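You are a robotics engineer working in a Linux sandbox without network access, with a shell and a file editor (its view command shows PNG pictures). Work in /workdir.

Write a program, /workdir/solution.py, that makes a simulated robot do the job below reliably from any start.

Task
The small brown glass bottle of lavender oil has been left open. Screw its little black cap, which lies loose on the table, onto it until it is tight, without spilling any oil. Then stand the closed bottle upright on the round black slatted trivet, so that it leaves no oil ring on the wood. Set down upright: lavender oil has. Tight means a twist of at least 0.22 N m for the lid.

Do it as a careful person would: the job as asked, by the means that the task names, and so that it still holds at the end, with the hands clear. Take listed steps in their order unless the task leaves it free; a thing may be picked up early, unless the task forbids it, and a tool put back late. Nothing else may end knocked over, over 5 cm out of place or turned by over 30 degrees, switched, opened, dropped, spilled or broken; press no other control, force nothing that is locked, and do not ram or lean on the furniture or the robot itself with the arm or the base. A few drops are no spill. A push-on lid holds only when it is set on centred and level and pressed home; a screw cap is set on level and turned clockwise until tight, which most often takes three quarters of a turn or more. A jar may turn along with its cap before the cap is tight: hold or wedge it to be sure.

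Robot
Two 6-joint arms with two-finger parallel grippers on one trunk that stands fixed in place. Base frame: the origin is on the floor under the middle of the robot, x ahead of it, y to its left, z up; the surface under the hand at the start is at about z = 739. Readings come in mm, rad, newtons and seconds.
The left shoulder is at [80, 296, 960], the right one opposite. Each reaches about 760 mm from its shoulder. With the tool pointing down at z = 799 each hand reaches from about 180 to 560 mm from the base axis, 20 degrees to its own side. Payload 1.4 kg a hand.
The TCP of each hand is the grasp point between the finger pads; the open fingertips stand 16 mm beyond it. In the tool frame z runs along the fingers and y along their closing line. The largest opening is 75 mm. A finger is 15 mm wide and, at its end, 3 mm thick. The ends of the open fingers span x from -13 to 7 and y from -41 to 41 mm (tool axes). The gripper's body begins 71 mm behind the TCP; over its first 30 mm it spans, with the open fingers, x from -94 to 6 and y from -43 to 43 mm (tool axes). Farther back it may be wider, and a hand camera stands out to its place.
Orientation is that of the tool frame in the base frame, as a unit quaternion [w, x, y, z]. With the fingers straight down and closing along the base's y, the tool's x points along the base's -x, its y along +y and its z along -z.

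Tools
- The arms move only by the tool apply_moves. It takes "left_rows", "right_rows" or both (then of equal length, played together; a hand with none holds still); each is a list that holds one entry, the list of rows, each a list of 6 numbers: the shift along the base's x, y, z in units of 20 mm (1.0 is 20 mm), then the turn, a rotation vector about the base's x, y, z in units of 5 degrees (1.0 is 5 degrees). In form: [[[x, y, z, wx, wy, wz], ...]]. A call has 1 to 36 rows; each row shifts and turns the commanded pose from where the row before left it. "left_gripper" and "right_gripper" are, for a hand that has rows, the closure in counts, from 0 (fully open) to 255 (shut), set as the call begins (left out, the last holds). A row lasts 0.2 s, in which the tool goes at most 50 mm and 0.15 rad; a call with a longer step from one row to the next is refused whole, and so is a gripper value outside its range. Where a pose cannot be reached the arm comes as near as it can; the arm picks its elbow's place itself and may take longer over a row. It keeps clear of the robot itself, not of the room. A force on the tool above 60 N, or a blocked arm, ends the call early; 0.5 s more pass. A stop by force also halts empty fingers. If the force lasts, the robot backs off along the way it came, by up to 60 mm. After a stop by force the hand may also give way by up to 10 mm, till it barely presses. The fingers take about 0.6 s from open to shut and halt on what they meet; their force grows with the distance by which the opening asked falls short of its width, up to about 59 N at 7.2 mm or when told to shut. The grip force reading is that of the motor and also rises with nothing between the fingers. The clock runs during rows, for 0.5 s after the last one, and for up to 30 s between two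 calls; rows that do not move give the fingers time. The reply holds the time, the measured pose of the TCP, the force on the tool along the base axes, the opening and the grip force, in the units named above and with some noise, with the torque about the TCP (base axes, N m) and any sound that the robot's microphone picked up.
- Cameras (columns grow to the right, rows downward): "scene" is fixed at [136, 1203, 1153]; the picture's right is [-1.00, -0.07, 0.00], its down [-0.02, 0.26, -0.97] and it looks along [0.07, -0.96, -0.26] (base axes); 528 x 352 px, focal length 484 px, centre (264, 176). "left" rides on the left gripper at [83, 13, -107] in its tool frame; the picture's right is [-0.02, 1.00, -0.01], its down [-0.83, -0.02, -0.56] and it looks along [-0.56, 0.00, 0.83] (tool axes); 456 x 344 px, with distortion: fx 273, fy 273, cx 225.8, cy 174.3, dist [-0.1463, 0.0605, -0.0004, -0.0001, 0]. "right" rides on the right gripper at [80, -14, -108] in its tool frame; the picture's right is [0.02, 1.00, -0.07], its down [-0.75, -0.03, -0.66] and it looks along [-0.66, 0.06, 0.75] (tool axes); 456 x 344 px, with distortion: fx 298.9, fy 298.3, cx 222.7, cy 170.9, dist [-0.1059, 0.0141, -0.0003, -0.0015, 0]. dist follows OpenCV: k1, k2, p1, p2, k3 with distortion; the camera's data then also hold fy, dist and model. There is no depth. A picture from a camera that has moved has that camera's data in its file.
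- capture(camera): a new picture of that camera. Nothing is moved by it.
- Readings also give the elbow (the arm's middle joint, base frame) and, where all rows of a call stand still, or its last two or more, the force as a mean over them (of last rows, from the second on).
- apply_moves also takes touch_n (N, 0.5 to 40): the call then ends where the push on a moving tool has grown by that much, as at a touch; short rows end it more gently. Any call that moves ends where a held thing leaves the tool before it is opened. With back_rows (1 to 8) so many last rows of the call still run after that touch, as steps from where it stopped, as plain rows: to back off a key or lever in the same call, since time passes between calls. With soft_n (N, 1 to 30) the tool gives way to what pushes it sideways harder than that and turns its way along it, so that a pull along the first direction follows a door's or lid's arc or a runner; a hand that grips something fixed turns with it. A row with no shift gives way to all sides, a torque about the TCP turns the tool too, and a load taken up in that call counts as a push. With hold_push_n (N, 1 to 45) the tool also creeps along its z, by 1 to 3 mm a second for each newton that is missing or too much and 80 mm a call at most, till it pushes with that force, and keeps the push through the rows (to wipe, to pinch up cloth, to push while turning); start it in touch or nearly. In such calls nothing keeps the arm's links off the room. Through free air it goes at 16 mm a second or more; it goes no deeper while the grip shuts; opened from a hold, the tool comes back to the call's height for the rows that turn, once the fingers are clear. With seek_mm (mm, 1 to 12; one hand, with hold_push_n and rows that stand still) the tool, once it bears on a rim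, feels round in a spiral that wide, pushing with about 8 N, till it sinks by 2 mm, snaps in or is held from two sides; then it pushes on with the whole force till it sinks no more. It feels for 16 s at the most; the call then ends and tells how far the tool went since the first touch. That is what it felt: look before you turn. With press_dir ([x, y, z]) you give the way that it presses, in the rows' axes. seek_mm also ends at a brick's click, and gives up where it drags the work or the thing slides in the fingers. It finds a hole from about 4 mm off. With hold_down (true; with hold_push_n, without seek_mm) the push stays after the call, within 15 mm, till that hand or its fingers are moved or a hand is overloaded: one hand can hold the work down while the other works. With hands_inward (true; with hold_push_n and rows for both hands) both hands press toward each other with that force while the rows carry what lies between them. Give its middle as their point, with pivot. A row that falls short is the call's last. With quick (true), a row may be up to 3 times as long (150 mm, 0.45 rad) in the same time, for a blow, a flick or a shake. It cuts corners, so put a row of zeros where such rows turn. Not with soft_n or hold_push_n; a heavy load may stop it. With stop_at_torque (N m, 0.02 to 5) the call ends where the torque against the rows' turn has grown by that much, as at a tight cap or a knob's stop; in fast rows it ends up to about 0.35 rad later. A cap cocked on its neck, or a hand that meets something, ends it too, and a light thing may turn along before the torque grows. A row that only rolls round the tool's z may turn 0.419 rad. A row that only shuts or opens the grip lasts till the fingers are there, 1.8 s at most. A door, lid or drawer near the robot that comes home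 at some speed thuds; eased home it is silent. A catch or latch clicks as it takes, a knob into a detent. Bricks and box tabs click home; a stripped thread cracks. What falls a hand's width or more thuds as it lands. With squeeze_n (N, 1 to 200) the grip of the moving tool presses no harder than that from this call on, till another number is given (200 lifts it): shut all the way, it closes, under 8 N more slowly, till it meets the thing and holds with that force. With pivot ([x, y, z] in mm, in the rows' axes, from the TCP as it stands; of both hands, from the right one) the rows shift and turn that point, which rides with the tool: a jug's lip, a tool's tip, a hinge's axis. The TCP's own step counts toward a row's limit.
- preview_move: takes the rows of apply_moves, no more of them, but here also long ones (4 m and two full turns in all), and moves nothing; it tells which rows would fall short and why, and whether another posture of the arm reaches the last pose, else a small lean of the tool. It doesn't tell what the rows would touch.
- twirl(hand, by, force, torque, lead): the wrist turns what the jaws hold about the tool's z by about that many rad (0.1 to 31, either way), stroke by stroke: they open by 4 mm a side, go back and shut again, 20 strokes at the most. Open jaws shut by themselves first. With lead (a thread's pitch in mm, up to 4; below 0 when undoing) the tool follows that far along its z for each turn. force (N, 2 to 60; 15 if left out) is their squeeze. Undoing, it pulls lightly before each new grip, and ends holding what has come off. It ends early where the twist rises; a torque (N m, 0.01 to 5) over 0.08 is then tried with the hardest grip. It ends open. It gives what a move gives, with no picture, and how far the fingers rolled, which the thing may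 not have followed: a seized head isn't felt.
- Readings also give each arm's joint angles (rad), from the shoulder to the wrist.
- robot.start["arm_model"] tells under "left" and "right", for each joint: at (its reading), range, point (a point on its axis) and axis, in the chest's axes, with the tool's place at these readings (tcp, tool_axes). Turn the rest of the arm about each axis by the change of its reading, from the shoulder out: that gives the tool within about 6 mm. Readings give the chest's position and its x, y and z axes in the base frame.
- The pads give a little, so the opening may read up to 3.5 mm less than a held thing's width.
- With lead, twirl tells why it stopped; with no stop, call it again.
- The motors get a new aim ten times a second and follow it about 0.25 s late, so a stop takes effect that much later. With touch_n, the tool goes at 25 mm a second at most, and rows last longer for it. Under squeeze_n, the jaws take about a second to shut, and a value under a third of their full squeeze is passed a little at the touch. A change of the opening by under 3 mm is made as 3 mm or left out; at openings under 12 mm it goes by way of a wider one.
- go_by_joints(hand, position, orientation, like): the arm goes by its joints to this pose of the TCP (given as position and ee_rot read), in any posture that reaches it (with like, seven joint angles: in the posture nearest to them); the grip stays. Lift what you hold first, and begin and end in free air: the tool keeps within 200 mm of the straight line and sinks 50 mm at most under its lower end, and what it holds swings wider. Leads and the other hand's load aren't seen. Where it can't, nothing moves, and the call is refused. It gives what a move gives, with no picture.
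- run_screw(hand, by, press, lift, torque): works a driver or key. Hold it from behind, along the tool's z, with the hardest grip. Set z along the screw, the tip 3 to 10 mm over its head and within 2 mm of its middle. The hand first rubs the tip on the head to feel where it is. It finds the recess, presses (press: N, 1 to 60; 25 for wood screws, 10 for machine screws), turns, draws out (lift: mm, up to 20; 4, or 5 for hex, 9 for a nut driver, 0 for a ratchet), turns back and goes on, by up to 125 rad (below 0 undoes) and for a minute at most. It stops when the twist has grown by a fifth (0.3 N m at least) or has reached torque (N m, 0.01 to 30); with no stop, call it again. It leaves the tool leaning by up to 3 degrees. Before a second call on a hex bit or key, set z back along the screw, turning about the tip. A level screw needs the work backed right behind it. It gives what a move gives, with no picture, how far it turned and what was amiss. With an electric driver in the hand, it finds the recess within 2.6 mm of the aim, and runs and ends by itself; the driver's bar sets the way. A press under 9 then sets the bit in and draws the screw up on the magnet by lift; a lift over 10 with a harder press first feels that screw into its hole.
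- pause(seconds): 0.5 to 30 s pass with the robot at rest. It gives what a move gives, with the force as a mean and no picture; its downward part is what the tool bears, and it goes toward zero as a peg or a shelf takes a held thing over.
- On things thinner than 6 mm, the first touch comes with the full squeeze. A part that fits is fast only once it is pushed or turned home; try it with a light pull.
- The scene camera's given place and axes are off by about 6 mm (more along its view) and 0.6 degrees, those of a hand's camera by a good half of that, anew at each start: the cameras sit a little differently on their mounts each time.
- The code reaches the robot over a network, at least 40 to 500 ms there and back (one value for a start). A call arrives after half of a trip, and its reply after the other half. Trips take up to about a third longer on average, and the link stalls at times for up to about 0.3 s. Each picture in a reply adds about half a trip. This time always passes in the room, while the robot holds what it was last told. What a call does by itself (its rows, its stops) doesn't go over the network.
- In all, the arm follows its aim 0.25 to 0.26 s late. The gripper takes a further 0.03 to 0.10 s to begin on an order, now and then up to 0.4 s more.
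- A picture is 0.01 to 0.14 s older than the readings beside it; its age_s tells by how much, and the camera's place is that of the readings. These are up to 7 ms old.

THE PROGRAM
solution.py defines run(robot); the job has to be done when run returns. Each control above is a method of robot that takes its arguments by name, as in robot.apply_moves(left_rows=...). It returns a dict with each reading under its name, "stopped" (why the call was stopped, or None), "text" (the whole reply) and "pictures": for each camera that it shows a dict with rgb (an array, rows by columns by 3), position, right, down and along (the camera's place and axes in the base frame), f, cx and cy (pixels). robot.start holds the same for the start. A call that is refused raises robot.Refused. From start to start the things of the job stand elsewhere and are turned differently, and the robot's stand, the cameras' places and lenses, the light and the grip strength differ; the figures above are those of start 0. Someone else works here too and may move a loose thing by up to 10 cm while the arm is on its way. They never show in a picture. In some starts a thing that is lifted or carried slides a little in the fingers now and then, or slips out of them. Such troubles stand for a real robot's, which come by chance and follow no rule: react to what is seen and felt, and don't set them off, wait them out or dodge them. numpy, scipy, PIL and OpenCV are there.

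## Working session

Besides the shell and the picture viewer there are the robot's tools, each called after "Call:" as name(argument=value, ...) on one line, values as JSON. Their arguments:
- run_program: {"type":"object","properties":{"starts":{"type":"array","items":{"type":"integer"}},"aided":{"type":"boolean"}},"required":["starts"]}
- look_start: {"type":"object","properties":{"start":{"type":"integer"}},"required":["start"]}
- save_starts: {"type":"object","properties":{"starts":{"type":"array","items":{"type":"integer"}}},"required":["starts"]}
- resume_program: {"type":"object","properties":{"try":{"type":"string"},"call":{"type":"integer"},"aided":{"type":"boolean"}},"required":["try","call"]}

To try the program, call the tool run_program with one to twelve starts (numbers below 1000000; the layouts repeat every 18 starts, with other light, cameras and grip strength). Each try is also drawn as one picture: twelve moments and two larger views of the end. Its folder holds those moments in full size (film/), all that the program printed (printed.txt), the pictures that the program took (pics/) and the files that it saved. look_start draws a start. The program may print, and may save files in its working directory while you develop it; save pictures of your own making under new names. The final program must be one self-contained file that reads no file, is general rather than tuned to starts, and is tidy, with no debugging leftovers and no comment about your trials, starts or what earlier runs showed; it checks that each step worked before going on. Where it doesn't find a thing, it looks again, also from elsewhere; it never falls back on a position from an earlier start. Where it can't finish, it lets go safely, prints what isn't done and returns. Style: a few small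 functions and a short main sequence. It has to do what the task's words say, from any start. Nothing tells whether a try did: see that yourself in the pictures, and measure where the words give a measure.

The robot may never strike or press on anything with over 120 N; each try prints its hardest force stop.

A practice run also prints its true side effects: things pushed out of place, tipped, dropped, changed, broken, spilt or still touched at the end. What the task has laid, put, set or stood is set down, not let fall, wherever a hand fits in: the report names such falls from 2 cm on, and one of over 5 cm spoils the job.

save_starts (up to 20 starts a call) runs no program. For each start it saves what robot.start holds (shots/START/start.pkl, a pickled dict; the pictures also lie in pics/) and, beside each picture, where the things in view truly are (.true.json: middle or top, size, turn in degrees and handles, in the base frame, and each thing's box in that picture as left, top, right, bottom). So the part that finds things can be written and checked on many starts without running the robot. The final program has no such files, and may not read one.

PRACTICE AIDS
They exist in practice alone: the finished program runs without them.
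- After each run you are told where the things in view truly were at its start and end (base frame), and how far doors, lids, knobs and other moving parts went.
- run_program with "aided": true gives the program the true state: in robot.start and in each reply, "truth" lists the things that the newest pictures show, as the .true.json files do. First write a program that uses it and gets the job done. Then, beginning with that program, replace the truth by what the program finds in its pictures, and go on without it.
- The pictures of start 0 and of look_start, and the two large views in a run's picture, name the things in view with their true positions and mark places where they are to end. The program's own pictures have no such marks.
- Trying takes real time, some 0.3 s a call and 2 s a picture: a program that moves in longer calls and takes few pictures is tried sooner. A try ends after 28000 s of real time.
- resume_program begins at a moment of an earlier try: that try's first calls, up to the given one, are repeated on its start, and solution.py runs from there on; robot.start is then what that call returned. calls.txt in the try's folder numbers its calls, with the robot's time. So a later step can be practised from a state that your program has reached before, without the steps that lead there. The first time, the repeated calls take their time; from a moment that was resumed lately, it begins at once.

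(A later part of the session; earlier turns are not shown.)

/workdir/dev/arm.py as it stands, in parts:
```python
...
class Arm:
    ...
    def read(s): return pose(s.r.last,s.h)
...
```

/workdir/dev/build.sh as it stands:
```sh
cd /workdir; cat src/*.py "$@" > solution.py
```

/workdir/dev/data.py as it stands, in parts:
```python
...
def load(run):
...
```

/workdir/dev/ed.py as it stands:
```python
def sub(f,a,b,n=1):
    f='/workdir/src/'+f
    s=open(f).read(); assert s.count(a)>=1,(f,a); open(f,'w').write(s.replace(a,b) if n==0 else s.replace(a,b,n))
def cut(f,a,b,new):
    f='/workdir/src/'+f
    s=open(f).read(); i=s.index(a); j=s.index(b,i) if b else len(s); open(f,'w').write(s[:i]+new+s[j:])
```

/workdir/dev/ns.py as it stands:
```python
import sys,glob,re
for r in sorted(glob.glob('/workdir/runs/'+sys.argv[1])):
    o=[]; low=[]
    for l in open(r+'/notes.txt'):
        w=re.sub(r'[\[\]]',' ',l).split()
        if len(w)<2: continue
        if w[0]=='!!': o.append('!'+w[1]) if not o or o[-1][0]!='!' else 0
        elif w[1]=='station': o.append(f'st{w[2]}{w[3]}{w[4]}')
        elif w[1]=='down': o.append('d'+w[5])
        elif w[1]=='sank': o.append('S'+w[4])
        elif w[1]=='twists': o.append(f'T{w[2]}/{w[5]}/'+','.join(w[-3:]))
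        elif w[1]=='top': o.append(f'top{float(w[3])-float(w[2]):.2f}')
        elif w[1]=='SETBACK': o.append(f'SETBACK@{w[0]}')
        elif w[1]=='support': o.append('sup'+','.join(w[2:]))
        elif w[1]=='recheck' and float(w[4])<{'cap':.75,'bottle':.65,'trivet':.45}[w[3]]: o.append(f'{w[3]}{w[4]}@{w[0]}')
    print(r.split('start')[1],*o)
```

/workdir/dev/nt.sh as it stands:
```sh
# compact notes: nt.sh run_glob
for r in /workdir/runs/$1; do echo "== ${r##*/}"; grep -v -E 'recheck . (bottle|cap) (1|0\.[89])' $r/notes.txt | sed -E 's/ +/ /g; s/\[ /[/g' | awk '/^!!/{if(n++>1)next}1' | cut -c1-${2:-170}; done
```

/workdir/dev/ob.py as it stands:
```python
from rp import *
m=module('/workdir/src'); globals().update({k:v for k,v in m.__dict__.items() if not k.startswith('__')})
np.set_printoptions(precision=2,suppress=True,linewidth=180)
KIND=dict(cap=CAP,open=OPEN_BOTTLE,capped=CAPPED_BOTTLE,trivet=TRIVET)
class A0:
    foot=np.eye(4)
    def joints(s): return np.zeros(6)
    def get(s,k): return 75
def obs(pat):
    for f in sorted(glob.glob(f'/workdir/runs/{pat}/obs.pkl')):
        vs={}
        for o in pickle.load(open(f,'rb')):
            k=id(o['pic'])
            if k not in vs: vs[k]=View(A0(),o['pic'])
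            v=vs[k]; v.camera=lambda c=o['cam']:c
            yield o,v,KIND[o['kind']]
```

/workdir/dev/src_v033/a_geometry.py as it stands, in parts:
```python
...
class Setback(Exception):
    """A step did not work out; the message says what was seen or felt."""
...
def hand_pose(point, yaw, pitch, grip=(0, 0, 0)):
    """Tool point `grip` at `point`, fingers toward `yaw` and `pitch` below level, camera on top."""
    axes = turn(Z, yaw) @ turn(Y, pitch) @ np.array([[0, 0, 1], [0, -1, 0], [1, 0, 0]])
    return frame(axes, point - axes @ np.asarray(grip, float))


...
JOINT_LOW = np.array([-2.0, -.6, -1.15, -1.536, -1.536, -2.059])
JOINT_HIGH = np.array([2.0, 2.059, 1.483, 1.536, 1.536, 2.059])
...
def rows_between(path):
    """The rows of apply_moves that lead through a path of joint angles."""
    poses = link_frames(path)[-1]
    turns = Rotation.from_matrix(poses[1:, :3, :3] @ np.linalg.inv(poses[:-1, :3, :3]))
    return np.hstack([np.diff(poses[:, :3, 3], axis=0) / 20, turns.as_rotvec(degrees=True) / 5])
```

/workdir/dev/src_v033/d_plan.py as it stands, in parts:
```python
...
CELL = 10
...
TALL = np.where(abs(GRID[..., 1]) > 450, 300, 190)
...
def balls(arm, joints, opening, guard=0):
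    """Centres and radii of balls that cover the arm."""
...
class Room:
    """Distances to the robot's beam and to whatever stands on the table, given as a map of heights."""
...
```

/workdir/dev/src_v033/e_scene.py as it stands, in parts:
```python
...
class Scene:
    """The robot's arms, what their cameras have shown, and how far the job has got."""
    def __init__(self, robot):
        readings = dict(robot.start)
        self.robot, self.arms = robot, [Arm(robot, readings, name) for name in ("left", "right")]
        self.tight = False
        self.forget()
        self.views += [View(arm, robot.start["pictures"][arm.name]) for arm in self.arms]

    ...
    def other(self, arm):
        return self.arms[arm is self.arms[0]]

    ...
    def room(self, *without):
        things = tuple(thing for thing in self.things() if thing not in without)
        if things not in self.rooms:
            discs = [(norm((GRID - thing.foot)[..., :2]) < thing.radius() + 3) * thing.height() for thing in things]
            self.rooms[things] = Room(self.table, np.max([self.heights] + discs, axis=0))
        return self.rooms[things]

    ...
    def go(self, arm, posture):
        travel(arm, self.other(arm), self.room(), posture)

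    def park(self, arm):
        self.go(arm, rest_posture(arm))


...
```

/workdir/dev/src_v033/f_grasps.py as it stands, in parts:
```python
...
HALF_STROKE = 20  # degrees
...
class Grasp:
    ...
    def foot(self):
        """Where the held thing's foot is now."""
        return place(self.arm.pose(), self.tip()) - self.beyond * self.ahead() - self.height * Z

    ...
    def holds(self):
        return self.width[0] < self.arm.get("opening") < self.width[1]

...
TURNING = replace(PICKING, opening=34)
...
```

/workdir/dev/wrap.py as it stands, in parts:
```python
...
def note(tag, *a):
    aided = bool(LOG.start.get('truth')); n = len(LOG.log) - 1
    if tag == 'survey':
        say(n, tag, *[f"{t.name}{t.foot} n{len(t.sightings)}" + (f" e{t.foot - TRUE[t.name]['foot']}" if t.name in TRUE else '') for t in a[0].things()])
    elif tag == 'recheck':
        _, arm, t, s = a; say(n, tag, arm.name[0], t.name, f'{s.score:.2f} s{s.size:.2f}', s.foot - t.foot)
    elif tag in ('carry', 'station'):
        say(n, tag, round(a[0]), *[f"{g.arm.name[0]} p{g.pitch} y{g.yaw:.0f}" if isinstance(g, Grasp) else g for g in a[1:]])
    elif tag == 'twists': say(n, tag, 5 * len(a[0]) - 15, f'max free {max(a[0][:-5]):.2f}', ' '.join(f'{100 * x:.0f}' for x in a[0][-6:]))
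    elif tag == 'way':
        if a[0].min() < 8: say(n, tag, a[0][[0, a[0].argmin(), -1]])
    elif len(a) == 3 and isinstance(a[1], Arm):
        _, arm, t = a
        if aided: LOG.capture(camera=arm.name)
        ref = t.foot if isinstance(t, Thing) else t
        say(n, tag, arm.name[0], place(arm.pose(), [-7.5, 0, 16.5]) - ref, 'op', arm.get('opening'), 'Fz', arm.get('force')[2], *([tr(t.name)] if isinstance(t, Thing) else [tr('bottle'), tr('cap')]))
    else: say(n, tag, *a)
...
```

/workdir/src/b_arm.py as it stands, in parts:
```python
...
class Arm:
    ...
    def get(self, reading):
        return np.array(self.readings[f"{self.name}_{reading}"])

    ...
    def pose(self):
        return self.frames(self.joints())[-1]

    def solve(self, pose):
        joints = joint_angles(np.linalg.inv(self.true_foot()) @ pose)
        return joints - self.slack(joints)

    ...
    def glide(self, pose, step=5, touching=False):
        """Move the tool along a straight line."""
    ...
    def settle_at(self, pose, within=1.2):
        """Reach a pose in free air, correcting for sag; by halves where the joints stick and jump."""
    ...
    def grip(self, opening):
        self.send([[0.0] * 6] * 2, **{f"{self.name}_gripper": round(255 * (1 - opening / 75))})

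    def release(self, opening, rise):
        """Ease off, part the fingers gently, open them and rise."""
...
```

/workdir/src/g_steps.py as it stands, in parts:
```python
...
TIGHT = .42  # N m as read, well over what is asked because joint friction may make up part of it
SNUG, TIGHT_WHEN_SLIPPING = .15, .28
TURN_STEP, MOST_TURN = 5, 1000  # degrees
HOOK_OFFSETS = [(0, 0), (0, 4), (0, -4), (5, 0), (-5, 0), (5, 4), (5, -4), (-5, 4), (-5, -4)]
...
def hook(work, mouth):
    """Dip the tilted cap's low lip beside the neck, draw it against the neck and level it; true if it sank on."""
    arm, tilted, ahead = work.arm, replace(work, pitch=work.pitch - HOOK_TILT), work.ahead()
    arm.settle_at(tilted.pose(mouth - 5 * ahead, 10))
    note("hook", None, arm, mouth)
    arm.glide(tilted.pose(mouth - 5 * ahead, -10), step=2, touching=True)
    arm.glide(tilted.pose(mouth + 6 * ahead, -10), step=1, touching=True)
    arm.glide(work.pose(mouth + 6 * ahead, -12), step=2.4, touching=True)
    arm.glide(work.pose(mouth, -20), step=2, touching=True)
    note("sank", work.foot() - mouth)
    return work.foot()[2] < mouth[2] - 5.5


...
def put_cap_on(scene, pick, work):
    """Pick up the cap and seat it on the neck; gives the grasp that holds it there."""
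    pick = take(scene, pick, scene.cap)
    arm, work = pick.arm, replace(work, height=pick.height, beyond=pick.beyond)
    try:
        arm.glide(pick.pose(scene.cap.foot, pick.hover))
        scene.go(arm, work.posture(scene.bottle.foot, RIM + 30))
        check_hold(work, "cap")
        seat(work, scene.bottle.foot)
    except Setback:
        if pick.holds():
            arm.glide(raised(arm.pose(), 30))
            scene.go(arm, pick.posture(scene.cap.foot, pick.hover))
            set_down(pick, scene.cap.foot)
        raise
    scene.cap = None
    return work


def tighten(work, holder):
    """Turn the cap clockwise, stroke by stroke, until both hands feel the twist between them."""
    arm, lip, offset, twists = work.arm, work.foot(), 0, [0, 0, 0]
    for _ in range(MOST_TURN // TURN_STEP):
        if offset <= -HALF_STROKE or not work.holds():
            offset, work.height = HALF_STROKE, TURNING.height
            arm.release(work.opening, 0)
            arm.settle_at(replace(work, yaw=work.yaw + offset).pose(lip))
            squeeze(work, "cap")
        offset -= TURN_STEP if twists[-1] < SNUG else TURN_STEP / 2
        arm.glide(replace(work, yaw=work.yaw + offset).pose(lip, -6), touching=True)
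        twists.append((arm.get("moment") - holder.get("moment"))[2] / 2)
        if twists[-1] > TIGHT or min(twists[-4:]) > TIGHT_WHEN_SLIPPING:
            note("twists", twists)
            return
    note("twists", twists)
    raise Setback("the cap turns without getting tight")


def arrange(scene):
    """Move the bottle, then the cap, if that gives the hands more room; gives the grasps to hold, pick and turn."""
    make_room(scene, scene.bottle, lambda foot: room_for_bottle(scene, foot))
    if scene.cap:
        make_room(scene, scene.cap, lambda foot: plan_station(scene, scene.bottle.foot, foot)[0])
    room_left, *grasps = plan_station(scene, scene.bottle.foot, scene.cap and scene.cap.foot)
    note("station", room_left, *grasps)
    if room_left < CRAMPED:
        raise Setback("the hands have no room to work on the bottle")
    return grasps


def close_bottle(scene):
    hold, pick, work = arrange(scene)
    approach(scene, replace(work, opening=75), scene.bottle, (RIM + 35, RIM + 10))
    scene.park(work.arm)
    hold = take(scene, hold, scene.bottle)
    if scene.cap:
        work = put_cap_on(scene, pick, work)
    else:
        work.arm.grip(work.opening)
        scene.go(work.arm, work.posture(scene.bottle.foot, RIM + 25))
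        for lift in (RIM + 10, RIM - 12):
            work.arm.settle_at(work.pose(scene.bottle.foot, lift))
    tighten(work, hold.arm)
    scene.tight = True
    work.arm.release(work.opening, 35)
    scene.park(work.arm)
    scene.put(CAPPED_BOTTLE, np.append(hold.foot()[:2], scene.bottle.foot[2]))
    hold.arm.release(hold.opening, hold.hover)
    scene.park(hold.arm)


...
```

Call:
run_program(starts=[110], aided=true)

```text
start 110: the program ran to its end; ended at 638 s after 237 calls; force stops 0; side effects: none; picture: runs/034_start110/film.png
truly, at the start (base frame, mm): lavender oil bottle middle [338.0, -101.0, 784.0], turned -12.0 degrees; trivet top [250.0, 135.0, 763.0], turned 146.0 degrees; trivet middle [250.0, 135.0, 754.0], turned 146.0 degrees; wooden spoon middle [531.0, -345.0, 906.0], turned -148.0 degrees; lid middle [218.0, -104.0, 753.0], turned 140.0 degrees; small cooking pot middle [488.0, -350.0, 856.0], turned 88.0 degrees; double hot plate plug middle [576.0, 1.0, 796.0], turned -2.0 degrees; double hot plate cord middle [531.0, -115.0, 753.0]; double hot plate middle [501.0, -493.0, 777.0], turned 95.0 degrees; jar lid middle [564.0, 353.0, 865.0], turned 51.0 degrees
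truly, at the end (base frame, mm): lavender oil bottle middle [335.0, -102.0, 784.0], turned -9.0 degrees; wooden spoon middle [531.0, -345.0, 906.0], turned -148.0 degrees; small cooking pot middle [488.0, -350.0, 856.0], turned 88.0 degrees; lid middle [335.0, -102.0, 818.0], turned -106.0 degrees; trivet middle [250.0, 135.0, 754.0], turned 146.0 degrees; double hot plate middle [501.0, -493.0, 777.0], turned 95.0 degrees; wooden spoon middle [544.0, -610.0, 906.0], turned -154.0 degrees; double hot plate cord middle [531.0, -115.0, 753.0]; wide cooking pot middle [515.0, -635.0, 856.0], turned 88.0 degrees; double hot plate plug middle [576.0, 1.0, 796.0], turned -2.0 degrees
truly, parts that move: left heat knob turns from 0 (shut) to 130 (open) degrees: 0 at the start, 0 to 0 on the way, 0 at the end
```

```bash
cd /workdir; bash dev/nt.sh '034*' 170
```

```text
== 034_start110
2 way [-1.9 -1.9 35.3]
20 support [2. 2.8 0.8 2. ]
48 support [8.9 8.3 1. 7.9]
48 station 8 l p52 y250 r p73 y110 r p73 y150
69 took l [1.4 -0.4 28.5] op 30.7 Fz 0.5 B[339. -101. 744.] t0 y-11.0
79 took r [-1.6 -0.5 2.8] op 22.4 Fz 0.0 C[216. -104. 744.] t0 y139.0
81 way [22.5 4.3 5.5]
90 down -7.0 [-1.6 1.8 -1.1]
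95 tau13 r [-1.3 1.9 -4.8] op 22.4 Fz 2.3 B[337. -100. 744.] t0 y-12.0 C[339. -101. 817.] t14 y177.0
 12 0.02 [-1.6 2.1 -7.9]
 4 0.05 [-1.4 1.8 -7.7]
 -4 -0.04 [-1.5 2. -7.6]
 -12 -0.06 [-1.6 2.3 -9. ]
 -20 0.08 [-0.9 1.8 -8.8]
101 turned r [-0.7 1.6 -7.1] op 22.4 Fz 4.4 B[337. -99. 744.] t0 y-11.0 C[338. -100. 815.] t13 y159.0
 0 -0.03 [-0.8 2.3 -7.9]
104 tau10 r [-1.2 2.4 -7.6] op 22.4 Fz 1.8 B[337. -99. 744.] t0 y-11.0 C[338. -100. 814.] t10 y177.0
 12 0.02 [-1.4 2.1 -9.8]
 4 0.01 [-0.8 1.7 -10.1]
 -4 -0.01 [-0.8 1.9 -10.1]
 -12 -0.02 [-1.2 2.4 -10.8]
 -20 0.02 [-1.2 2.6 -11. ]
110 turned r [-0.9 2.4 -9.3] op 22.4 Fz 3.4 B[337. -99. 744.] t0 y-11.0 C[338. -100. 813.] t10 y158.0
 0 -0.01 [-0.2 2.1 -10.3]
113 tau7 r [-1.1 2.1 -9.1] op 22.4 Fz 2.3 B[338. -100. 744.] t0 y-11.0 C[338. -100. 813.] t7 y176.0
 12 0.02 [-1.2 2.6 -10.5]
 4 0.01 [-0.6 2.5 -10.9]
 -4 -0.02 [-0.4 2.5 -10.9]
 -12 -0.01 [-1. 2.7 -11.2]
 -20 -0.02 [-0.1 3.3 -11. ]
119 turned r [0.1 3.1 -9.3] op 22.4 Fz 1.9 B[338. -99. 744.] t0 y-11.0 C[339. -99. 813.] t7 y157.0
 0 0.0 [-0.8 2.2 -10.9]
122 tau4 r [-1.5 2. -9.4] op 22.4 Fz 1.9 B[338. -100. 744.] t1 y-11.0 C[338. -100. 813.] t1 y176.0
 12 -0.66 [2.9 2.7 -11.1]
 4 0.03 [0.1 2.4 -11.3]
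 -4 -0.04 [-0.1 2.1 -11.3]
 -12 0.01 [-0.8 2.5 -11.6]
 -20 0.0 [0.1 2.2 -11.9]
128 turned r [0.4 2. -10.2] op 22.4 Fz 3.9 B[338. -99. 744.] t1 y-9.0 C[338. -100. 812.] t1 y156.0
 0 -0.02 [-1.5 1.5 -11.2]
132 sank [-1.3 1.1 -11. ]
132 lev r [-1.1 1. -9.3] op 22.4 Fz 2.6 B[338. -101. 744.] t2 y-10.0 C[337. -101. 813.] t3 y176.0
228 twists 285 max free 0.04 -2 -4 4 2 14 57
```

```bash
cd /workdir/dev; python - <<'E'
from ed import *
cut('g_steps.py','def tighten(','def arrange(','''def tighten(scene, work):
    """Turn the cap clockwise, stroke by stroke, until both hands feel the twist between them."""
    arm, lip, offset, twists = work.arm, work.foot(), 0, [0]
    while twists[-1] < TIGHT and min(twists[-6:]) < TIGHT_WHEN_SLIPPING:
        if len(twists) * TURN_STEP > MOST_TURN:
            raise Setback("the cap turns without getting tight")
        if offset <= -HALF_STROKE or not work.holds():
            offset, work.height = HALF_STROKE, TURNING.height
            arm.release(work.opening, 0)
            arm.settle_at(replace(work, yaw=work.yaw + offset).pose(lip))
            squeeze(work, "cap")
        step = TURN_STEP if twists[-1] < SNUG else TURN_STEP / 2
        offset, scene.turned = offset - step, scene.turned + step
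        arm.glide(replace(work, yaw=work.yaw + offset).pose(lip, -6), touching=True)
        twists.append((arm.get("moment") - scene.other(arm).get("moment"))[2] / 2)
    note("twists", twists, scene.turned)
    if scene.turned < LEAST_TURN:
        raise Setback("the cap jams before it is screwed down")
    scene.tight = True


''')
sub('g_steps.py','''    tighten(work, hold.arm)
    scene.tight = True
''','''    tighten(scene, work)
''')
sub('g_steps.py','    scene.cap = None\n','    scene.cap, scene.turned, scene.tight = None, 0, False\n')
sub('g_steps.py','TURN_STEP, MOST_TURN = 5, 1000','TURN_STEP, LEAST_TURN, MOST_TURN = 5, 120, 1000')
sub('g_steps.py','mouth[2] - 5.5','mouth[2] - 7')
sub('e_scene.py','        self.tight = False\n','        self.turned, self.tight = 0, False\n')
s=open('wrap.py').read().replace("5 * len(a[0]) - 15","a[1]"); open('wrap.py','w').write(s)
E
cat > e14.py <<'E'

# ---- injected faults, one after the other
FAULTS = ['cap', 'seat', 'turn', 'trivet']
def fault(name):
    if FAULTS[:1] == [name]:
        FAULTS.pop(0); raise Setback('INJECTED ' + name)
_recheck, _hook, _squeeze = recheck, hook, squeeze
def recheck(scene, view, thing):
    global SC
    SC = scene; _recheck(scene, view, thing); fault(thing.name)
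def hook(work, mouth):
    fault('seat'); return _hook(work, mouth)
def squeeze(grasp, name):
    _squeeze(grasp, name)
    if SC.turned > 50: fault('turn')
E
cd ..; bash dev/build.sh dev/wrap.py dev/e14.py
```

```text
(no output)
```

Call:
run_program(starts=[116,122,123], aided=true)

```text
start 116: the program ran to its end; ended at 1909 s after 689 calls; force stops 0; side effects: none; picture: runs/035_start116/film.png
truly, at the start (base frame, mm): lavender oil bottle middle [269.0, -189.0, 788.0], turned 64.0 degrees; trivet top [267.0, 156.0, 765.0], turned -20.0 degrees; trivet middle [267.0, 156.0, 756.0], turned -20.0 degrees; wooden spoon middle [505.0, -411.0, 910.0], turned -152.0 degrees; lid middle [229.0, -135.0, 757.0], turned 91.0 degrees; small cooking pot middle [461.0, -412.0, 859.0], turned 84.0 degrees; double hot plate cord middle [522.0, -181.0, 757.0]; double hot plate plug middle [576.0, -69.0, 800.0], turned -6.0 degrees; double hot plate middle [464.0, -555.0, 781.0], turned 91.0 degrees; jar lid middle [611.0, 286.0, 869.0], turned 59.0 degrees
truly, at the end (base frame, mm): lavender oil bottle middle [268.0, 161.0, 805.0], turned 98.0 degrees; trivet top [267.0, 156.0, 765.0], turned -20.0 degrees; wooden spoon middle [505.0, -411.0, 910.0], turned -152.0 degrees; small cooking pot middle [461.0, -412.0, 859.0], turned 84.0 degrees; lid middle [268.0, 161.0, 839.0], turned -128.0 degrees; trivet middle [267.0, 156.0, 756.0], turned -20.0 degrees; double hot plate cord middle [522.0, -181.0, 757.0]; jam jar middle [611.0, 286.0, 809.0], turned 59.0 degrees; double hot plate middle [464.0, -555.0, 781.0], turned 91.0 degrees; double hot plate plug middle [576.0, -69.0, 800.0], turned -6.0 degrees; wooden spoon middle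 [497.0, -676.0, 910.0], turned -158.0 degrees; wide cooking pot middle [466.0, -698.0, 859.0], turned 84.0 degrees
truly, parts that move: spray button slides from 0 (shut) to 5 (open) mm: -0 at the start, -0 to -0 on the way, -0 at the end
Setback: INJECTED cap.
Setback: INJECTED seat.
Setback: INJECTED turn.
Setback: INJECTED trivet.
Done: the bottle is closed tight and stands on the trivet.

start 122: the program ran to its end; ended at 1636 s after 484 calls; force stops 0; side effects: lavender oil tipped; spilled 16 ml or g; spilled 16 ml, and the words allow no drop; lavender oil was dropped, not set down; something was spilt; lavender oil bottle was let fall 21 cm into its place; picture: runs/035_start122/film.png
truly, at the start (base frame, mm): lavender oil bottle middle [489.0, -94.0, 784.0], turned -171.0 degrees; trivet top [432.0, 211.0, 763.0], turned -54.0 degrees; lid middle [271.0, -23.0, 753.0], turned 99.0 degrees; trivet middle [432.0, 211.0, 753.0], turned -54.0 degrees; wooden spoon middle [579.0, -277.0, 906.0], turned -146.0 degrees; small cooking pot middle [536.0, -283.0, 855.0], turned 90.0 degrees; double hot plate cord middle [572.0, -46.0, 753.0]; screw cap middle [257.0, -503.0, 1026.0], turned -22.0 degrees; double hot plate plug middle [613.0, 71.0, 796.0], turned 0.0 degrees; glass water bottle middle [257.0, -503.0, 888.0], turned -22.0 degrees; double hot plate middle [554.0, -425.0, 777.0], turned 97.0 degrees; jar lid middle [574.0, 457.0, 865.0], turned 87.0 degrees
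truly, at the end (base frame, mm): lavender oil bottle middle [283.0, 322.0, 760.0], turned 83.0 degrees; trivet top [432.0, 211.0, 763.0], turned -54.0 degrees; screw cap middle [257.0, -503.0, 1026.0], turned -22.0 degrees; glass water bottle middle [257.0, -503.0, 888.0], turned -22.0 degrees; wooden spoon middle [579.0, -277.0, 906.0], turned -146.0 degrees; small cooking pot middle [536.0, -283.0, 855.0], turned 90.0 degrees; trivet middle [432.0, 211.0, 753.0], turned -54.0 degrees; double hot plate middle [554.0, -425.0, 777.0], turned 97.0 degrees; wooden spoon middle [600.0, -541.0, 906.0], turned -152.0 degrees; spray bottle middle [391.0, -613.0, 786.0], turned 78.0 degrees; wide cooking pot middle [572.0, -567.0, 855.0], turned 90.0 degrees; lid middle [271.0, -23.0, 753.0], turned 99.0 degrees; glass jar middle [304.0, -673.0, 809.0], turned 10.0 degrees; double hot plate plug middle [613.0, 71.0, 796.0], turned 0.0 degrees; double hot plate cord middle [572.0, -46.0, 753.0]
truly, parts that move: spray button slides from 0 (shut) to 5 (open) mm: -0 at the start, -0 to -0 on the way, -0 at the end; left heat knob turns from 0 (shut) to 130 (open) degrees: 0 at the start, 0 to 0 on the way, 0 at the end; right heat knob turns from 0 (shut) to 130 (open) degrees: 0 at the start, 0 to 0 on the way, 0 at the end
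Setback: INJECTED cap.
Setback: the right hand stays 21 mm short of its aim.
Setback: the bottle can't be seen standing on the table.
Setback: the bottle can't be seen standing on the table.
Setback: the bottle can't be seen standing on the table.
Setback: the bottle can't be seen standing on the table.
Not done: the cap is not screwed tight; the bottle isn't seen on the trivet.

start 123: the program ran to its end; ended at 2001 s after 693 calls; force stops 0; side effects: none; picture: runs/035_start123/film.png
truly, at the start (base frame, mm): lavender oil bottle middle [246.0, -173.0, 782.0], turned -131.0 degrees; trivet top [296.0, 212.0, 761.0], turned -52.0 degrees; wooden spoon middle [549.0, -354.0, 904.0], turned -146.0 degrees; small cooking pot middle [506.0, -361.0, 853.0], turned 90.0 degrees; trivet middle [296.0, 212.0, 752.0], turned -52.0 degrees; lid middle [232.0, -111.0, 751.0], turned 103.0 degrees; double hot plate cord middle [539.0, -124.0, 751.0]; double hot plate plug middle [579.0, -6.0, 794.0], turned 0.0 degrees; double hot plate middle [526.0, -503.0, 775.0], turned 98.0 degrees
truly, at the end (base frame, mm): lavender oil bottle middle [293.0, 20.0, 782.0], turned -117.0 degrees; trivet top [296.0, 212.0, 761.0], turned -52.0 degrees; wooden spoon middle [549.0, -354.0, 904.0], turned -146.0 degrees; small cooking pot middle [506.0, -361.0, 853.0], turned 90.0 degrees; trivet middle [296.0, 212.0, 752.0], turned -52.0 degrees; double hot plate middle [526.0, -503.0, 775.0], turned 98.0 degrees; lid middle [293.0, 20.0, 816.0], turned -165.0 degrees; double hot plate cord middle [539.0, -124.0, 751.0]; wooden spoon middle [574.0, -618.0, 904.0], turned -151.0 degrees; wide cooking pot middle [546.0, -644.0, 853.0], turned 90.0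 degrees; spray bottle middle [364.0, -680.0, 784.0], turned 20.0 degrees; double hot plate plug middle [579.0, -6.0, 794.0], turned 0.0 degrees
truly, parts that move: spray button slides from 0 (shut) to 5 (open) mm: -0 at the start, -0 to -0 on the way, -0 at the end
Setback: the right hand has no hold of the bottle.
Setback: the right hand has no hold of the bottle.
Setback: INJECTED cap.
Setback: INJECTED seat.
Setback: INJECTED turn.
Setback: the left hand has no hold of the bottle.
Not done: the cap is screwed tight; the bottle isn't seen on the trivet.
```

```bash
cd /workdir; python dev/ns.py '035*'
```

```text
116 sup2.9,1.9,0.7,2.7 sup10.9,9.1,0.7,6.4 d0.1 st13lp40 SETBACK@114 sup1.,3.,0.,3.1 sup12.,9.7,0.,6.7 d-0.1 st13lp40 d-0.6 d0.2 SETBACK@278 sup2.,3.,0.8,2.2 sup13.,12.2,1.6,7.2 st13lp40 d-1.1 S-11.2 SETBACK@413 sup0.,0.,2.8,3.2 sup0.,0.,7.6,6.9 st13lp40 T275/0.06/2,-1,45 d-0. SETBACK@611 sup0.,0.,3.,2.2 sup0.,0.,7.8,6.6 d-2. top1.24
122 sup5.,2.6,0.8,3.9 sup12.,7.3,0.8,7.6 d-0. st13lp40 SETBACK@116 sup3.,2.8,0.,2.3 sup11.8,10.7,0.7,6.7 st8lp52 !206 SETBACK@211 !212 sup4.,0.,0.,2.3 sup4.,0.,0.7,5.8 sup4.8,0.,0.7,7.5 sup6.8,0.,0.7,10.7 SETBACK@284 sup4.,0.,0.,2.3 sup4.,0.,0.8,5.2 sup5.,0.,0.8,6.9 sup7.,0.,0.8,10.9 SETBACK@354 sup4.,0.,0.,2.3 sup4.,0.,0.,5.7 sup5.,0.,0.,7.4 sup7.,0.,0.,10.2 SETBACK@412 sup4.,0.,0.,1.4 sup4.,0.,0.8,5. sup5.,0.,0.8,6.7 sup7.,0.,0.8,9.8 SETBACK@482
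123 sup3.,2.3,0.,3.2 sup11.,11.,1.,7.6 SETBACK@63 sup1.,1.,0.,2.2 sup9.,9.7,0.,6.8 SETBACK@132 sup1.,1.,0.,2.2 sup9.,8.6,0.,7.2 st6lp52 SETBACK@217 sup2.,1.,0.,2.1 sup10.,8.7,0.,7.2 st5lp52 d0.2 d0.6 SETBACK@336 sup1.9,1.9,0.,2.1 sup9.9,9.8,0.,7.2 d0.1 st13lp40 d-0.4 S-11.3 SETBACK@505 sup0.,0.,2.,1.9 sup0.,0.,7.,6.9 st13lp40 T280.0/0.04/28,42,60 SETBACK@687
```

```bash
cd /workdir; bash dev/nt.sh '035*122' 230 | sed -n 1,26p | grep -v support; bash dev/nt.sh '035*123' 200 | grep -v -E 'support|way' | grep -B4 'no hold'
```

```text
== 035_start122
0 way [7.4 7.4 35.3]
48 survey cap[271.3 -22.3 739.5] n12 e[0.3 0.7 -4.5] bottle[490.5 -92.3 739.5] n7 e[1.5 1.7 -4.5] trivet[432.1 213. 739.5] n9 e[0.1 2. -4. ]
48 carry 15 r p60 y306 34 323 [350. -30. 739.5]
63 took r [1.7 1.2 37.1] op 30.8 Fz 0.1 B[491. -92. 744.] t0 y-170.0
76 down -7.0 [3.6 0.5 -0. ]
81 set -2 [0.7 0.7 0.3]
88 station 13 l p40 y250 r p73 y110 r p73 y130
111 took l [1.5 -0.8 33.7] op 30.1 Fz 0.7 B[352. -31. 744.] t0 y-154.0
116 SETBACK INJECTED cap
176 survey cap[272.3 -22. 743.2] n12 e[1.3 1. -0.8] bottle[356. -31. 743.2] n11 e[2. 1. -0.8] trivet[432.8 213.6 743.2] n8 e[0.8 2.6 -0.3]
176 station 8 l p52 y250 r p73 y310 r p73 y150
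199 took l [1. -1. 30.4] op 30.1 Fz 0.4 B[354. -33. 744.] t0 y-154.0
201 way [35.3 5.7 8.1]
!! 206 ["right hand out of reach, approached as far as the arm can: row 6 (row 6: the arm would meet the robot's body; short by 5.0 mm and 0.0 rad)"]
!! 207 ["right hand out of reach, approached as far as the arm can: row 1 (row 1: the arm would meet the robot's body; short by 7.0 mm and 0.017 rad)"]
211 SETBACK the right hand stays 21 mm short of its aim
215 way [-43. -43. 32.2]
218 way [-39. -39. 36.1]
== 035_start123
50 survey cap[231.3 -110.4 740.6] n11 e[-0.7 0.6 -1.4] bottle[245.7 -172.3 740.6] n10 e[-0.3 0.7 -1.4] trivet[295.6 214.6 740.6] n9 e[-0.4 2.6 -1.9]
50 carry 17 r p75 y155 34 163 [320. -60. 740.6]
61 took r [-0.3 -0.2 34.5] op 30.2 Fz 0.9 B[246. -173. 742.] t0 y-131.0
63 SETBACK the right hand has no hold of the bottle
119 survey cap[230.1 -110.1 741.8] n9 e[-1.9 0.9 -0.2] bottle[240.9 -168.5 741.8] n10 e[-2.1 1.5 -0.2] trivet[294.6 213.8 741.8] n8 e[-1.4 1.8 -0.7]
119 carry 17 r p75 y156 34 163 [320. -60. 741.8]
128 took r [2.1 0.6 35.2] op 30.2 Fz -0.6 B[243. -168. 742.] t0 y-131.0
132 SETBACK the right hand has no hold of the bottle
--
577 took l [1.4 -1.2 32.8] op 30.5 Fz 0.1 B[289. -94. 742.] t0 y-128.0
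664 twists 280.0 max free 0.04 -1 0 -2 28 42 60
673 carry 17 l p75 y230 34 270 [295.5 215.1 759.5]
684 took l [-0.8 0.2 33.3] op 30.7 Fz 0.7 B[288. -92. 742.] t0 y-136.0
687 SETBACK the left hand has no hold of the bottle
```

View /workdir/runs/035_start122/film.png

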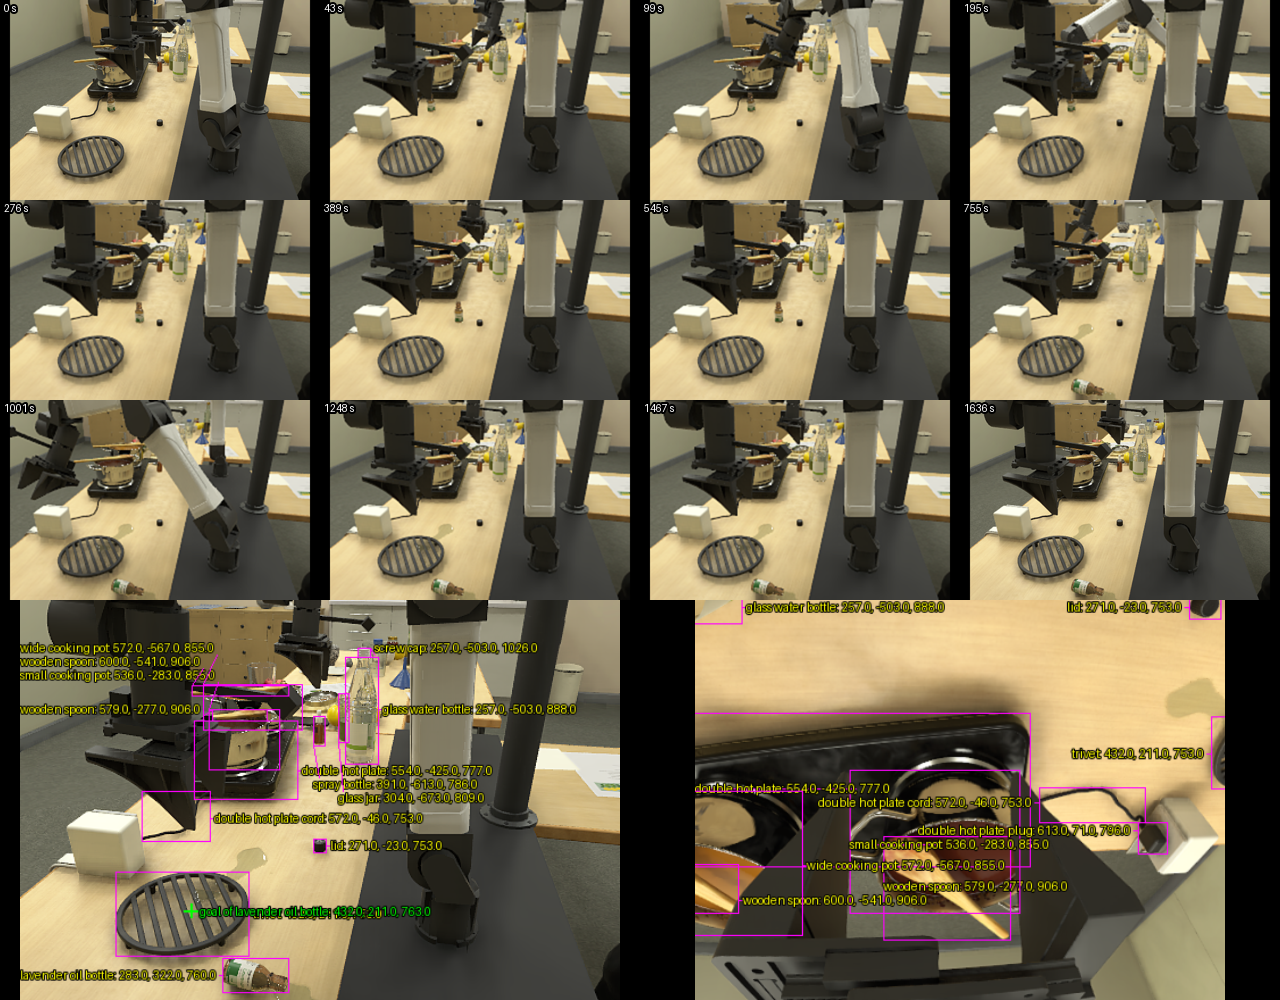

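```bash
cd /workdir/dev; cat > t21.py <<'E'
import pickle,sys,numpy as np
L=pickle.load(open(f'/workdir/runs/{sys.argv[1]}/log.pkl','rb'))
for i in range(int(sys.argv[2]),int(sys.argv[3])+1):
    n,k,o=L[i]
    if n!='apply_moves':
        j=o.get('truth') or []; j=j if isinstance(j,list) else j.get('things',[])
        print(i,n,*[(t['centre'],t.get('tilt')) for t in j if t['name'] in('lid','lavender oil bottle')]); continue
    a='left' if 'left_rows' in k else 'right'
    ex=[l for l in o['text'].split('\n') if not l.startswith(('left_','right_','time','chest','taken','right joints','left joints','stops so far'))]
    print(i,o['time'],a[0],len(k[a+'_rows'][0]),k.get(a+'_gripper',''),o[a+'_position'],o[a+'_opening'],o[a+'_finger_force'],o[a+'_force'],str(ex)[52:150] if ex else '')
E
python t21.py 035_start122 200 221; echo; python t21.py 035_start123 60 67; echo; python t21.py 035_start123 127 134;  echo; python t21.py 035_start123 683 688
```

```text
200 capture ([354.0, -33.0, 784.0], 0) ([271.0, -23.0, 753.0], 0)
201 594.5 r 2 92 [325.9, -320.4, 999.8] 48.0 0.0 [-3.1, -0.1, -1.4] 
202 600.5 r 26  [274.5, -26.5, 847.8] 48.0 0.1 [0.9, 1.2, -0.3] 
203 602.5 r 7  [271.7, -26.6, 846.0] 48.0 0.0 [-0.5, -1.4, -1.4] 
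204 604.5 r 7  [271.8, -24.9, 847.9] 48.0 0.1 [-1.4, -3.1, -0.4] 
205 capture ([354.0, -33.0, 784.0], 0) ([271.0, -23.0, 753.0], 0)
206 606.7 r 18  [271.6, -23.5, 824.9] 48.0 0.1 [-1.0, -2.0, 1.6] arm can: row 6 (row 6: the arm would meet the robot's body; short by 5.0 mm and 0.0 rad)"]
207 607.5 r 13  [271.7, -23.7, 824.9] 48.0 0.0 [-1.1, -2.4, 1.1] arm can: row 1 (row 1: the arm would meet the robot's body; short by 7.0 mm and 0.017 rad)"]
208 608.5 r 10  [272.7, -22.4, 822.6] 48.0 0.1 [0.2, 1.8, 0.6] arm can: row 2 (row 2: the arm would meet the robot's body; short by 9.0 mm and 0.017 rad)"]
209 609.6 r 10  [272.5, -26.5, 815.1] 48.0 0.0 [-2.6, -5.4, 1.5] arm can: row 2 (row 2: the arm would meet the robot's body; short by 7.0 mm and 0.017 rad)"]
210 610.4 r 9  [271.6, -26.2, 815.1] 48.0 0.1 [-1.2, -2.5, 0.6] arm can: row 1 (row 1: the arm would meet the robot's body; short by 6.0 mm and 0.017 rad)"]
211 611.1 r 9  [270.8, -26.6, 813.3] 48.0 0.1 [-0.7, -2.9, 2.0] arm can: row 1 (row 1: the arm would meet the robot's body; short by 6.0 mm and 0.017 rad)"]
212 611.9 r 7  [270.8, -26.6, 813.3] 48.0 0.0 [-2.0, -3.9, 1.2] arm can: row 1 (row 1: the arm would meet the robot's body; short by 4.0 mm and 0.017 rad)"]
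213 613.1 r 2 75 [271.1, -26.6, 813.3] 52.8 0.0 [-1.6, -2.6, 0.7] 
214 614.3 r 2 24 [274.7, -24.3, 814.2] 67.8 0.2 [-0.1, -4.1, 1.6] 
215 615.2 r 20  [276.0, -24.2, 814.0] 68.0 0.1 [0.1, 0.0, -0.5]  (hand on the robot's body); the commanded pose is now the measured one"]
216 623.3 l 36  [329.3, 315.8, 997.3] 30.1 56.4 [5.4, 1.2, 1.0] 
217 624.0 l 1  [327.5, 316.7, 998.1] 30.1 56.2 [-2.5, -0.9, -2.2] 
218 625.6 l 2 0 [327.5, 316.7, 998.1] 75.0 0.1 [-0.9, 0.0, 0.0] 
219 633.7 r 36  [327.2, -320.4, 1000.0] 68.0 0.0 [-0.1, -0.8, 0.7] 
220 634.8 r 2 0 [327.2, -320.5, 1000.0] 74.8 0.1 [-1.4, -0.2, -0.9] 
221 639.7 l 20  [311.9, 238.9, 986.6] 75.0 0.0 [-2.0, 1.2, -2.7] 

60 211.2 r 8  [240.1, -171.0, 793.7] 62.0 0.1 [0.4, -0.4, -1.2] 
61 212.4 r 2 255 [240.0, -170.9, 793.8] 30.2 54.4 [0.3, -0.5, 0.9] 
62 capture ([246.0, -173.0, 782.0], 0) ([232.0, -111.0, 751.0], 0)
63 215.1 r 9  [240.0, -168.6, 811.8] 22.4 54.5 [0.5, 0.5, 7.3] 
64 217.5 l 8  [329.5, 318.0, 1000.3] 75.0 0.1 [-2.5, -0.4, -2.5] 
65 219.5 r 7  [238.1, -166.9, 814.6] 19.9 55.3 [-0.5, -2.0, 3.4] 
66 220.7 r 2 170 [238.6, -168.4, 811.0] 25.0 1.0 [-0.6, -1.2, 2.6] 
67 221.8 r 2 113 [241.8, -168.2, 809.3] 42.0 0.0 [0.1, -0.2, 1.2] 

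127 432.8 r 8  [237.3, -166.9, 795.6] 62.0 0.1 [-0.3, -1.3, -0.3] 
128 434.0 r 2 255 [238.4, -166.6, 795.7] 30.2 55.1 [-1.9, -1.0, -0.6] 
129 capture ([243.0, -168.0, 782.0], 0) ([232.0, -111.0, 751.0], 0)
130 436.5 r 9  [238.0, -167.4, 806.5] 30.2 55.3 [-0.5, 0.1, -0.8] 
131 440.1 r 15  [266.1, -130.4, 806.9] 30.2 55.1 [-2.7, -1.1, -0.1] 
132 443.7 r 15  [285.5, -92.0, 819.0] 17.1 54.8 [-2.4, -1.9, 4.4] 
133 446.1 l 8  [330.9, 319.6, 1000.7] 75.0 0.0 [-2.1, 0.0, -2.7] 
134 448.1 r 7  [285.3, -92.1, 819.1] 17.1 55.2 [-2.4, -1.5, 5.2] 

683 1974.9 l 8  [284.4, -99.0, 795.0] 62.0 0.0 [-3.8, 4.6, 0.0] 
684 1976.3 l 2 255 [284.6, -97.6, 795.5] 30.7 55.1 [-2.2, 2.9, 0.7] 
685 capture ([288.0, -92.0, 782.0], 0) ([288.0, -92.0, 816.0], 0)
686 1978.9 l 9  [283.6, -94.9, 803.4] 30.7 55.3 [-2.0, 2.1, -0.5] 
687 1984.7 l 26  [287.5, 3.7, 808.6] 21.6 55.0 [0.7, 0.1, -0.7] 
688 1987.2 r 8  [332.7, -321.3, 1000.5] 34.5 0.1 [-3.4, 0.4, -1.3] 
```

```bash
cd /workdir/dev; python - <<'E'
import pickle
L=pickle.load(open('/workdir/runs/035_start122/log.pkl','rb'))
print(L[215][2]['text'][:900])
E
grep -l preview_move *.py; grep -h -m3 preview_move e*.py | head -5
```

```text
time: 615.2
left_position: [355.5, -31.6, 792.3]
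left_ee_rot: [-0.275, -0.531, 0.78, -0.187]
left_force: [0.9, -0.4, -0.1]
left_moment: [-0.05, 0.03, -0.08]
left_opening: 30.1
left_finger_force: 55.8
left_joint angles: [0.531, 0.806, 0.0, 1.77, 0.442, 0.902, 1.766]
left_elbow: [242.1, 194.0, 1142.7]
right_position: [276.0, -24.2, 814.0]
right_ee_rot: [0.052, 0.893, -0.422, 0.148]
right_force: [0.1, 0.0, -0.5]
right_moment: [0.01, 0.0, 0.0]
right_opening: 68.0
right_finger_force: 0.1
right_joint angles: [1.152, 0.632, 0.0, 1.77, 0.853, 1.864, -1.089]
right_elbow: [131.9, -139.0, 1173.2]
right joints allow a turn about the tool's z of: [1.396, 0.0]
chest position: [0.1, 0.1, 960.1]
chest axes: [[1.0, 0.0, 0.0], [0.0, 1.0, 0.0], [0.0, 0.0, 1.0]]
stops so far: 1
stopped in row 2 (right hand): the arm was blocked (hand on the robot's body); the commanded pose is now the measured one
e3.py
        print(r.preview_move(left_rows=[rows])['text'][:600])
```

```bash
cd /workdir/dev; cat > e15.py <<'E'

# ---- where does the robot's guard act near the beam
def _run(robot):
    S = Scene(robot); res = []
    for a in S.arms: S.park(a)
    arm = S.arms[1]; S.go(arm, arm.solve(hand_pose(np.array([400, -60, 950]), 210, 80)))
    arm.error = np.zeros(20); room = Room(700, 0 * TALL)
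    for opening in (48, 70):
        arm.grip(opening)
        for yaw, pitch, z in product(range(0, 360, 20), (52, 73, 105), (742, 790)):
            xs = np.arange(400, 100, -3.)
            q = arm.solve(hand_pose(np.column_stack([xs, 0 * xs - 40, 0 * xs + z]), yaw, pitch))
            c, r = balls(arm, q, opening)
            gap = (ndimage.map_coordinates(room.distance, np.moveaxis((c - room.corner) / CELL, -1, 0), order=1, mode='nearest') - r).min(axis=-1)
            i = np.argmax(gap < 42); q, gap = q[i:i + 24], gap[i:i + 24]
            if not i or np.minimum(q - JOINT_LOW, JOINT_HIGH - q).min() < .03: continue
            path = np.vstack([np.linspace(arm.aimed, q[0], 13), q[1:]])
            o = robot.preview_move(right_rows=[rows_between(path).tolist()])
            res.append((opening, yaw, pitch, z, q, gap, o['text']))
    pickle.dump(res, open('guard.pkl', 'wb'))
E
cd ..; bash dev/build.sh dev/wrap.py dev/e15.py
```

```text
(no output)
```

Call:
run_program(starts=[122], aided=true)

```text
start 122: the program ran to its end; ended at 32 s after 139 calls; force stops 0; side effects: none; picture: runs/036_start122/film.png
truly, at the start (base frame, mm): lavender oil bottle middle [489.0, -94.0, 784.0], turned -171.0 degrees; trivet top [432.0, 211.0, 763.0], turned -54.0 degrees; lid middle [271.0, -23.0, 753.0], turned 99.0 degrees; trivet middle [432.0, 211.0, 753.0], turned -54.0 degrees; wooden spoon middle [579.0, -277.0, 906.0], turned -146.0 degrees; small cooking pot middle [536.0, -283.0, 855.0], turned 90.0 degrees; double hot plate cord middle [572.0, -46.0, 753.0]; screw cap middle [257.0, -503.0, 1026.0], turned -22.0 degrees; double hot plate plug middle [613.0, 71.0, 796.0], turned 0.0 degrees; glass water bottle middle [257.0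, -503.0, 888.0], turned -22.0 degrees; double hot plate middle [554.0, -425.0, 777.0], turned 97.0 degrees; jar lid middle [574.0, 457.0, 865.0], turned 87.0 degrees
truly, at the end (base frame, mm): lavender oil bottle middle [489.0, -94.0, 784.0], turned -171.0 degrees; trivet top [432.0, 211.0, 763.0], turned -54.0 degrees; wooden spoon middle [579.0, -277.0, 906.0], turned -146.0 degrees; double hot plate cord middle [572.0, -46.0, 753.0]; small cooking pot middle [536.0, -283.0, 855.0], turned 90.0 degrees; double hot plate plug middle [613.0, 71.0, 796.0], turned 0.0 degrees; trivet middle [432.0, 211.0, 753.0], turned -54.0 degrees; jar lid middle [574.0, 457.0, 865.0], turned 87.0 degrees; lid middle [271.0, -23.0, 753.0], turned 99.0 degrees; jam jar middle [574.0, 457.0, 805.0], turned 87.0 degrees; double hot plate middle [554.0, -425.0, 777.0], turned 97.0 degrees
```

```bash
cd /workdir; python - <<'E'
import pickle
R=pickle.load(open('runs/036_start122/guard.pkl','rb')); print(len(R))
for r in R[:3]+R[30:32]: print(r[:4],r[-1][:700])
E
```

```text
133
(48, 120, 52, 742) right hand would fall short: row 30, 31, 32, 33, 34, 35 (row 30: the arm would meet the robot's body; short by 5.0 mm and 0.0 rad; no clear posture reaches the last pose from here; it does with the tool turned by [0.087, 0.227, 0.122] rad about the base axes)
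(48, 120, 52, 790) right hand would fall short: row 28, 29, 30, 31, 32, 33, 34, 35 (row 28: the arm would meet the robot's body; short by 4.0 mm and 0.0 rad; no clear posture reaches the last pose from here)
(48, 120, 73, 742) right hand would fall short: row 31, 34 (row 31: the arm would meet the robot's body; short by 3.0 mm and 0.0 rad; no clear posture reaches the last pose from here; it does with the tool turned by [-0.244, 0.436, 0.157] rad about the base axes)
(48, 220, 73, 790) right hand would fall short: row 27, 29, 31, 34 (row 27: the arm would meet the robot's body; short by 3.0 mm and 0.0 rad; no clear posture reaches the last pose from here)
(48, 220, 105, 742) right hand would fall short: row 27, 29, 31, 34 (row 27: the arm would meet the robot's body; short by 4.0 mm and 0.0 rad; no clear posture reaches the last pose from here; it does with the tool turned by [0.017, 0.262, 0.052] rad about the base axes)
```

```bash
cd /workdir/dev; cat > t22.py <<'E'
from ob import *
import re
R=pickle.load(open('../runs/036_start122/guard.pkl','rb'))
T={}; D=[]
for op,yaw,p,z,q,gap,t in R:
    k=re.search(r'\(row (\d+): (.*?); short by ([\d.]+)',t)
    if not k: T.setdefault((op,p,z),{})[yaw]='-'; continue
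    i=int(k[1])-12
    if i<1 or 'body' not in k[2]: T.setdefault((op,p,z),{})[yaw]='?'; continue
    f=i-float(k[3])/3; g=np.interp(f,range(len(gap)),gap); T.setdefault((op,p,z),{})[yaw]=f'{g:.0f}'
    D.append((op,yaw,p,z,np.array([np.interp(f,range(len(q)),c) for c in q.T])))
if __name__=='__main__':
  ys=sorted({y for v in T.values() for y in v})
  print(' '*14,*[f'{y:4}' for y in ys])
  for k in sorted(T): print(str(k).ljust(14),*[T[k].get(y,'').rjust(4) for y in ys])
E
python t22.py
```

```text
                120  140  160  180  200  220  240  260  280  300  320  340
(48, 52, 742)    -9    -    -    -    -    -  -13   -1  -15   -4   -3   -2
(48, 52, 790)    -4   -6   -8   -9   -8                  -2    0   -3   -2
(48, 73, 742)    -1    -    -    -    -   -4   -1   -1   -1   -2   -3   -1
(48, 73, 790)    -1   -7   -8   -9   -8   -1   -1   -1    0    6    5    1
(48, 105, 742)        -2   -0   -1    0   -1   -2    0    7    7    5    1
(48, 105, 790)         -    -    -    -    -    1    0   10    4    5    3
(70, 52, 742)    -8    -    -    -    -    -        -0   -8   -4   -3   -2
(70, 52, 790)    -4   -7  -12   -9  -12                   7    7   -2   -2
(70, 73, 742)     4    -    -    -    -   -2   -2    0   -0   -9   -7   -1
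(70, 73, 790)    -2   -1   -6   -9   -6   -1   -2    0    8    9    8    5
(70, 105, 742)        -2   -0   -1    0   -1   -2    7    7    7    5    1
(70, 105, 790)         -    -    -    -    -    6    7    3    5    5    2
```

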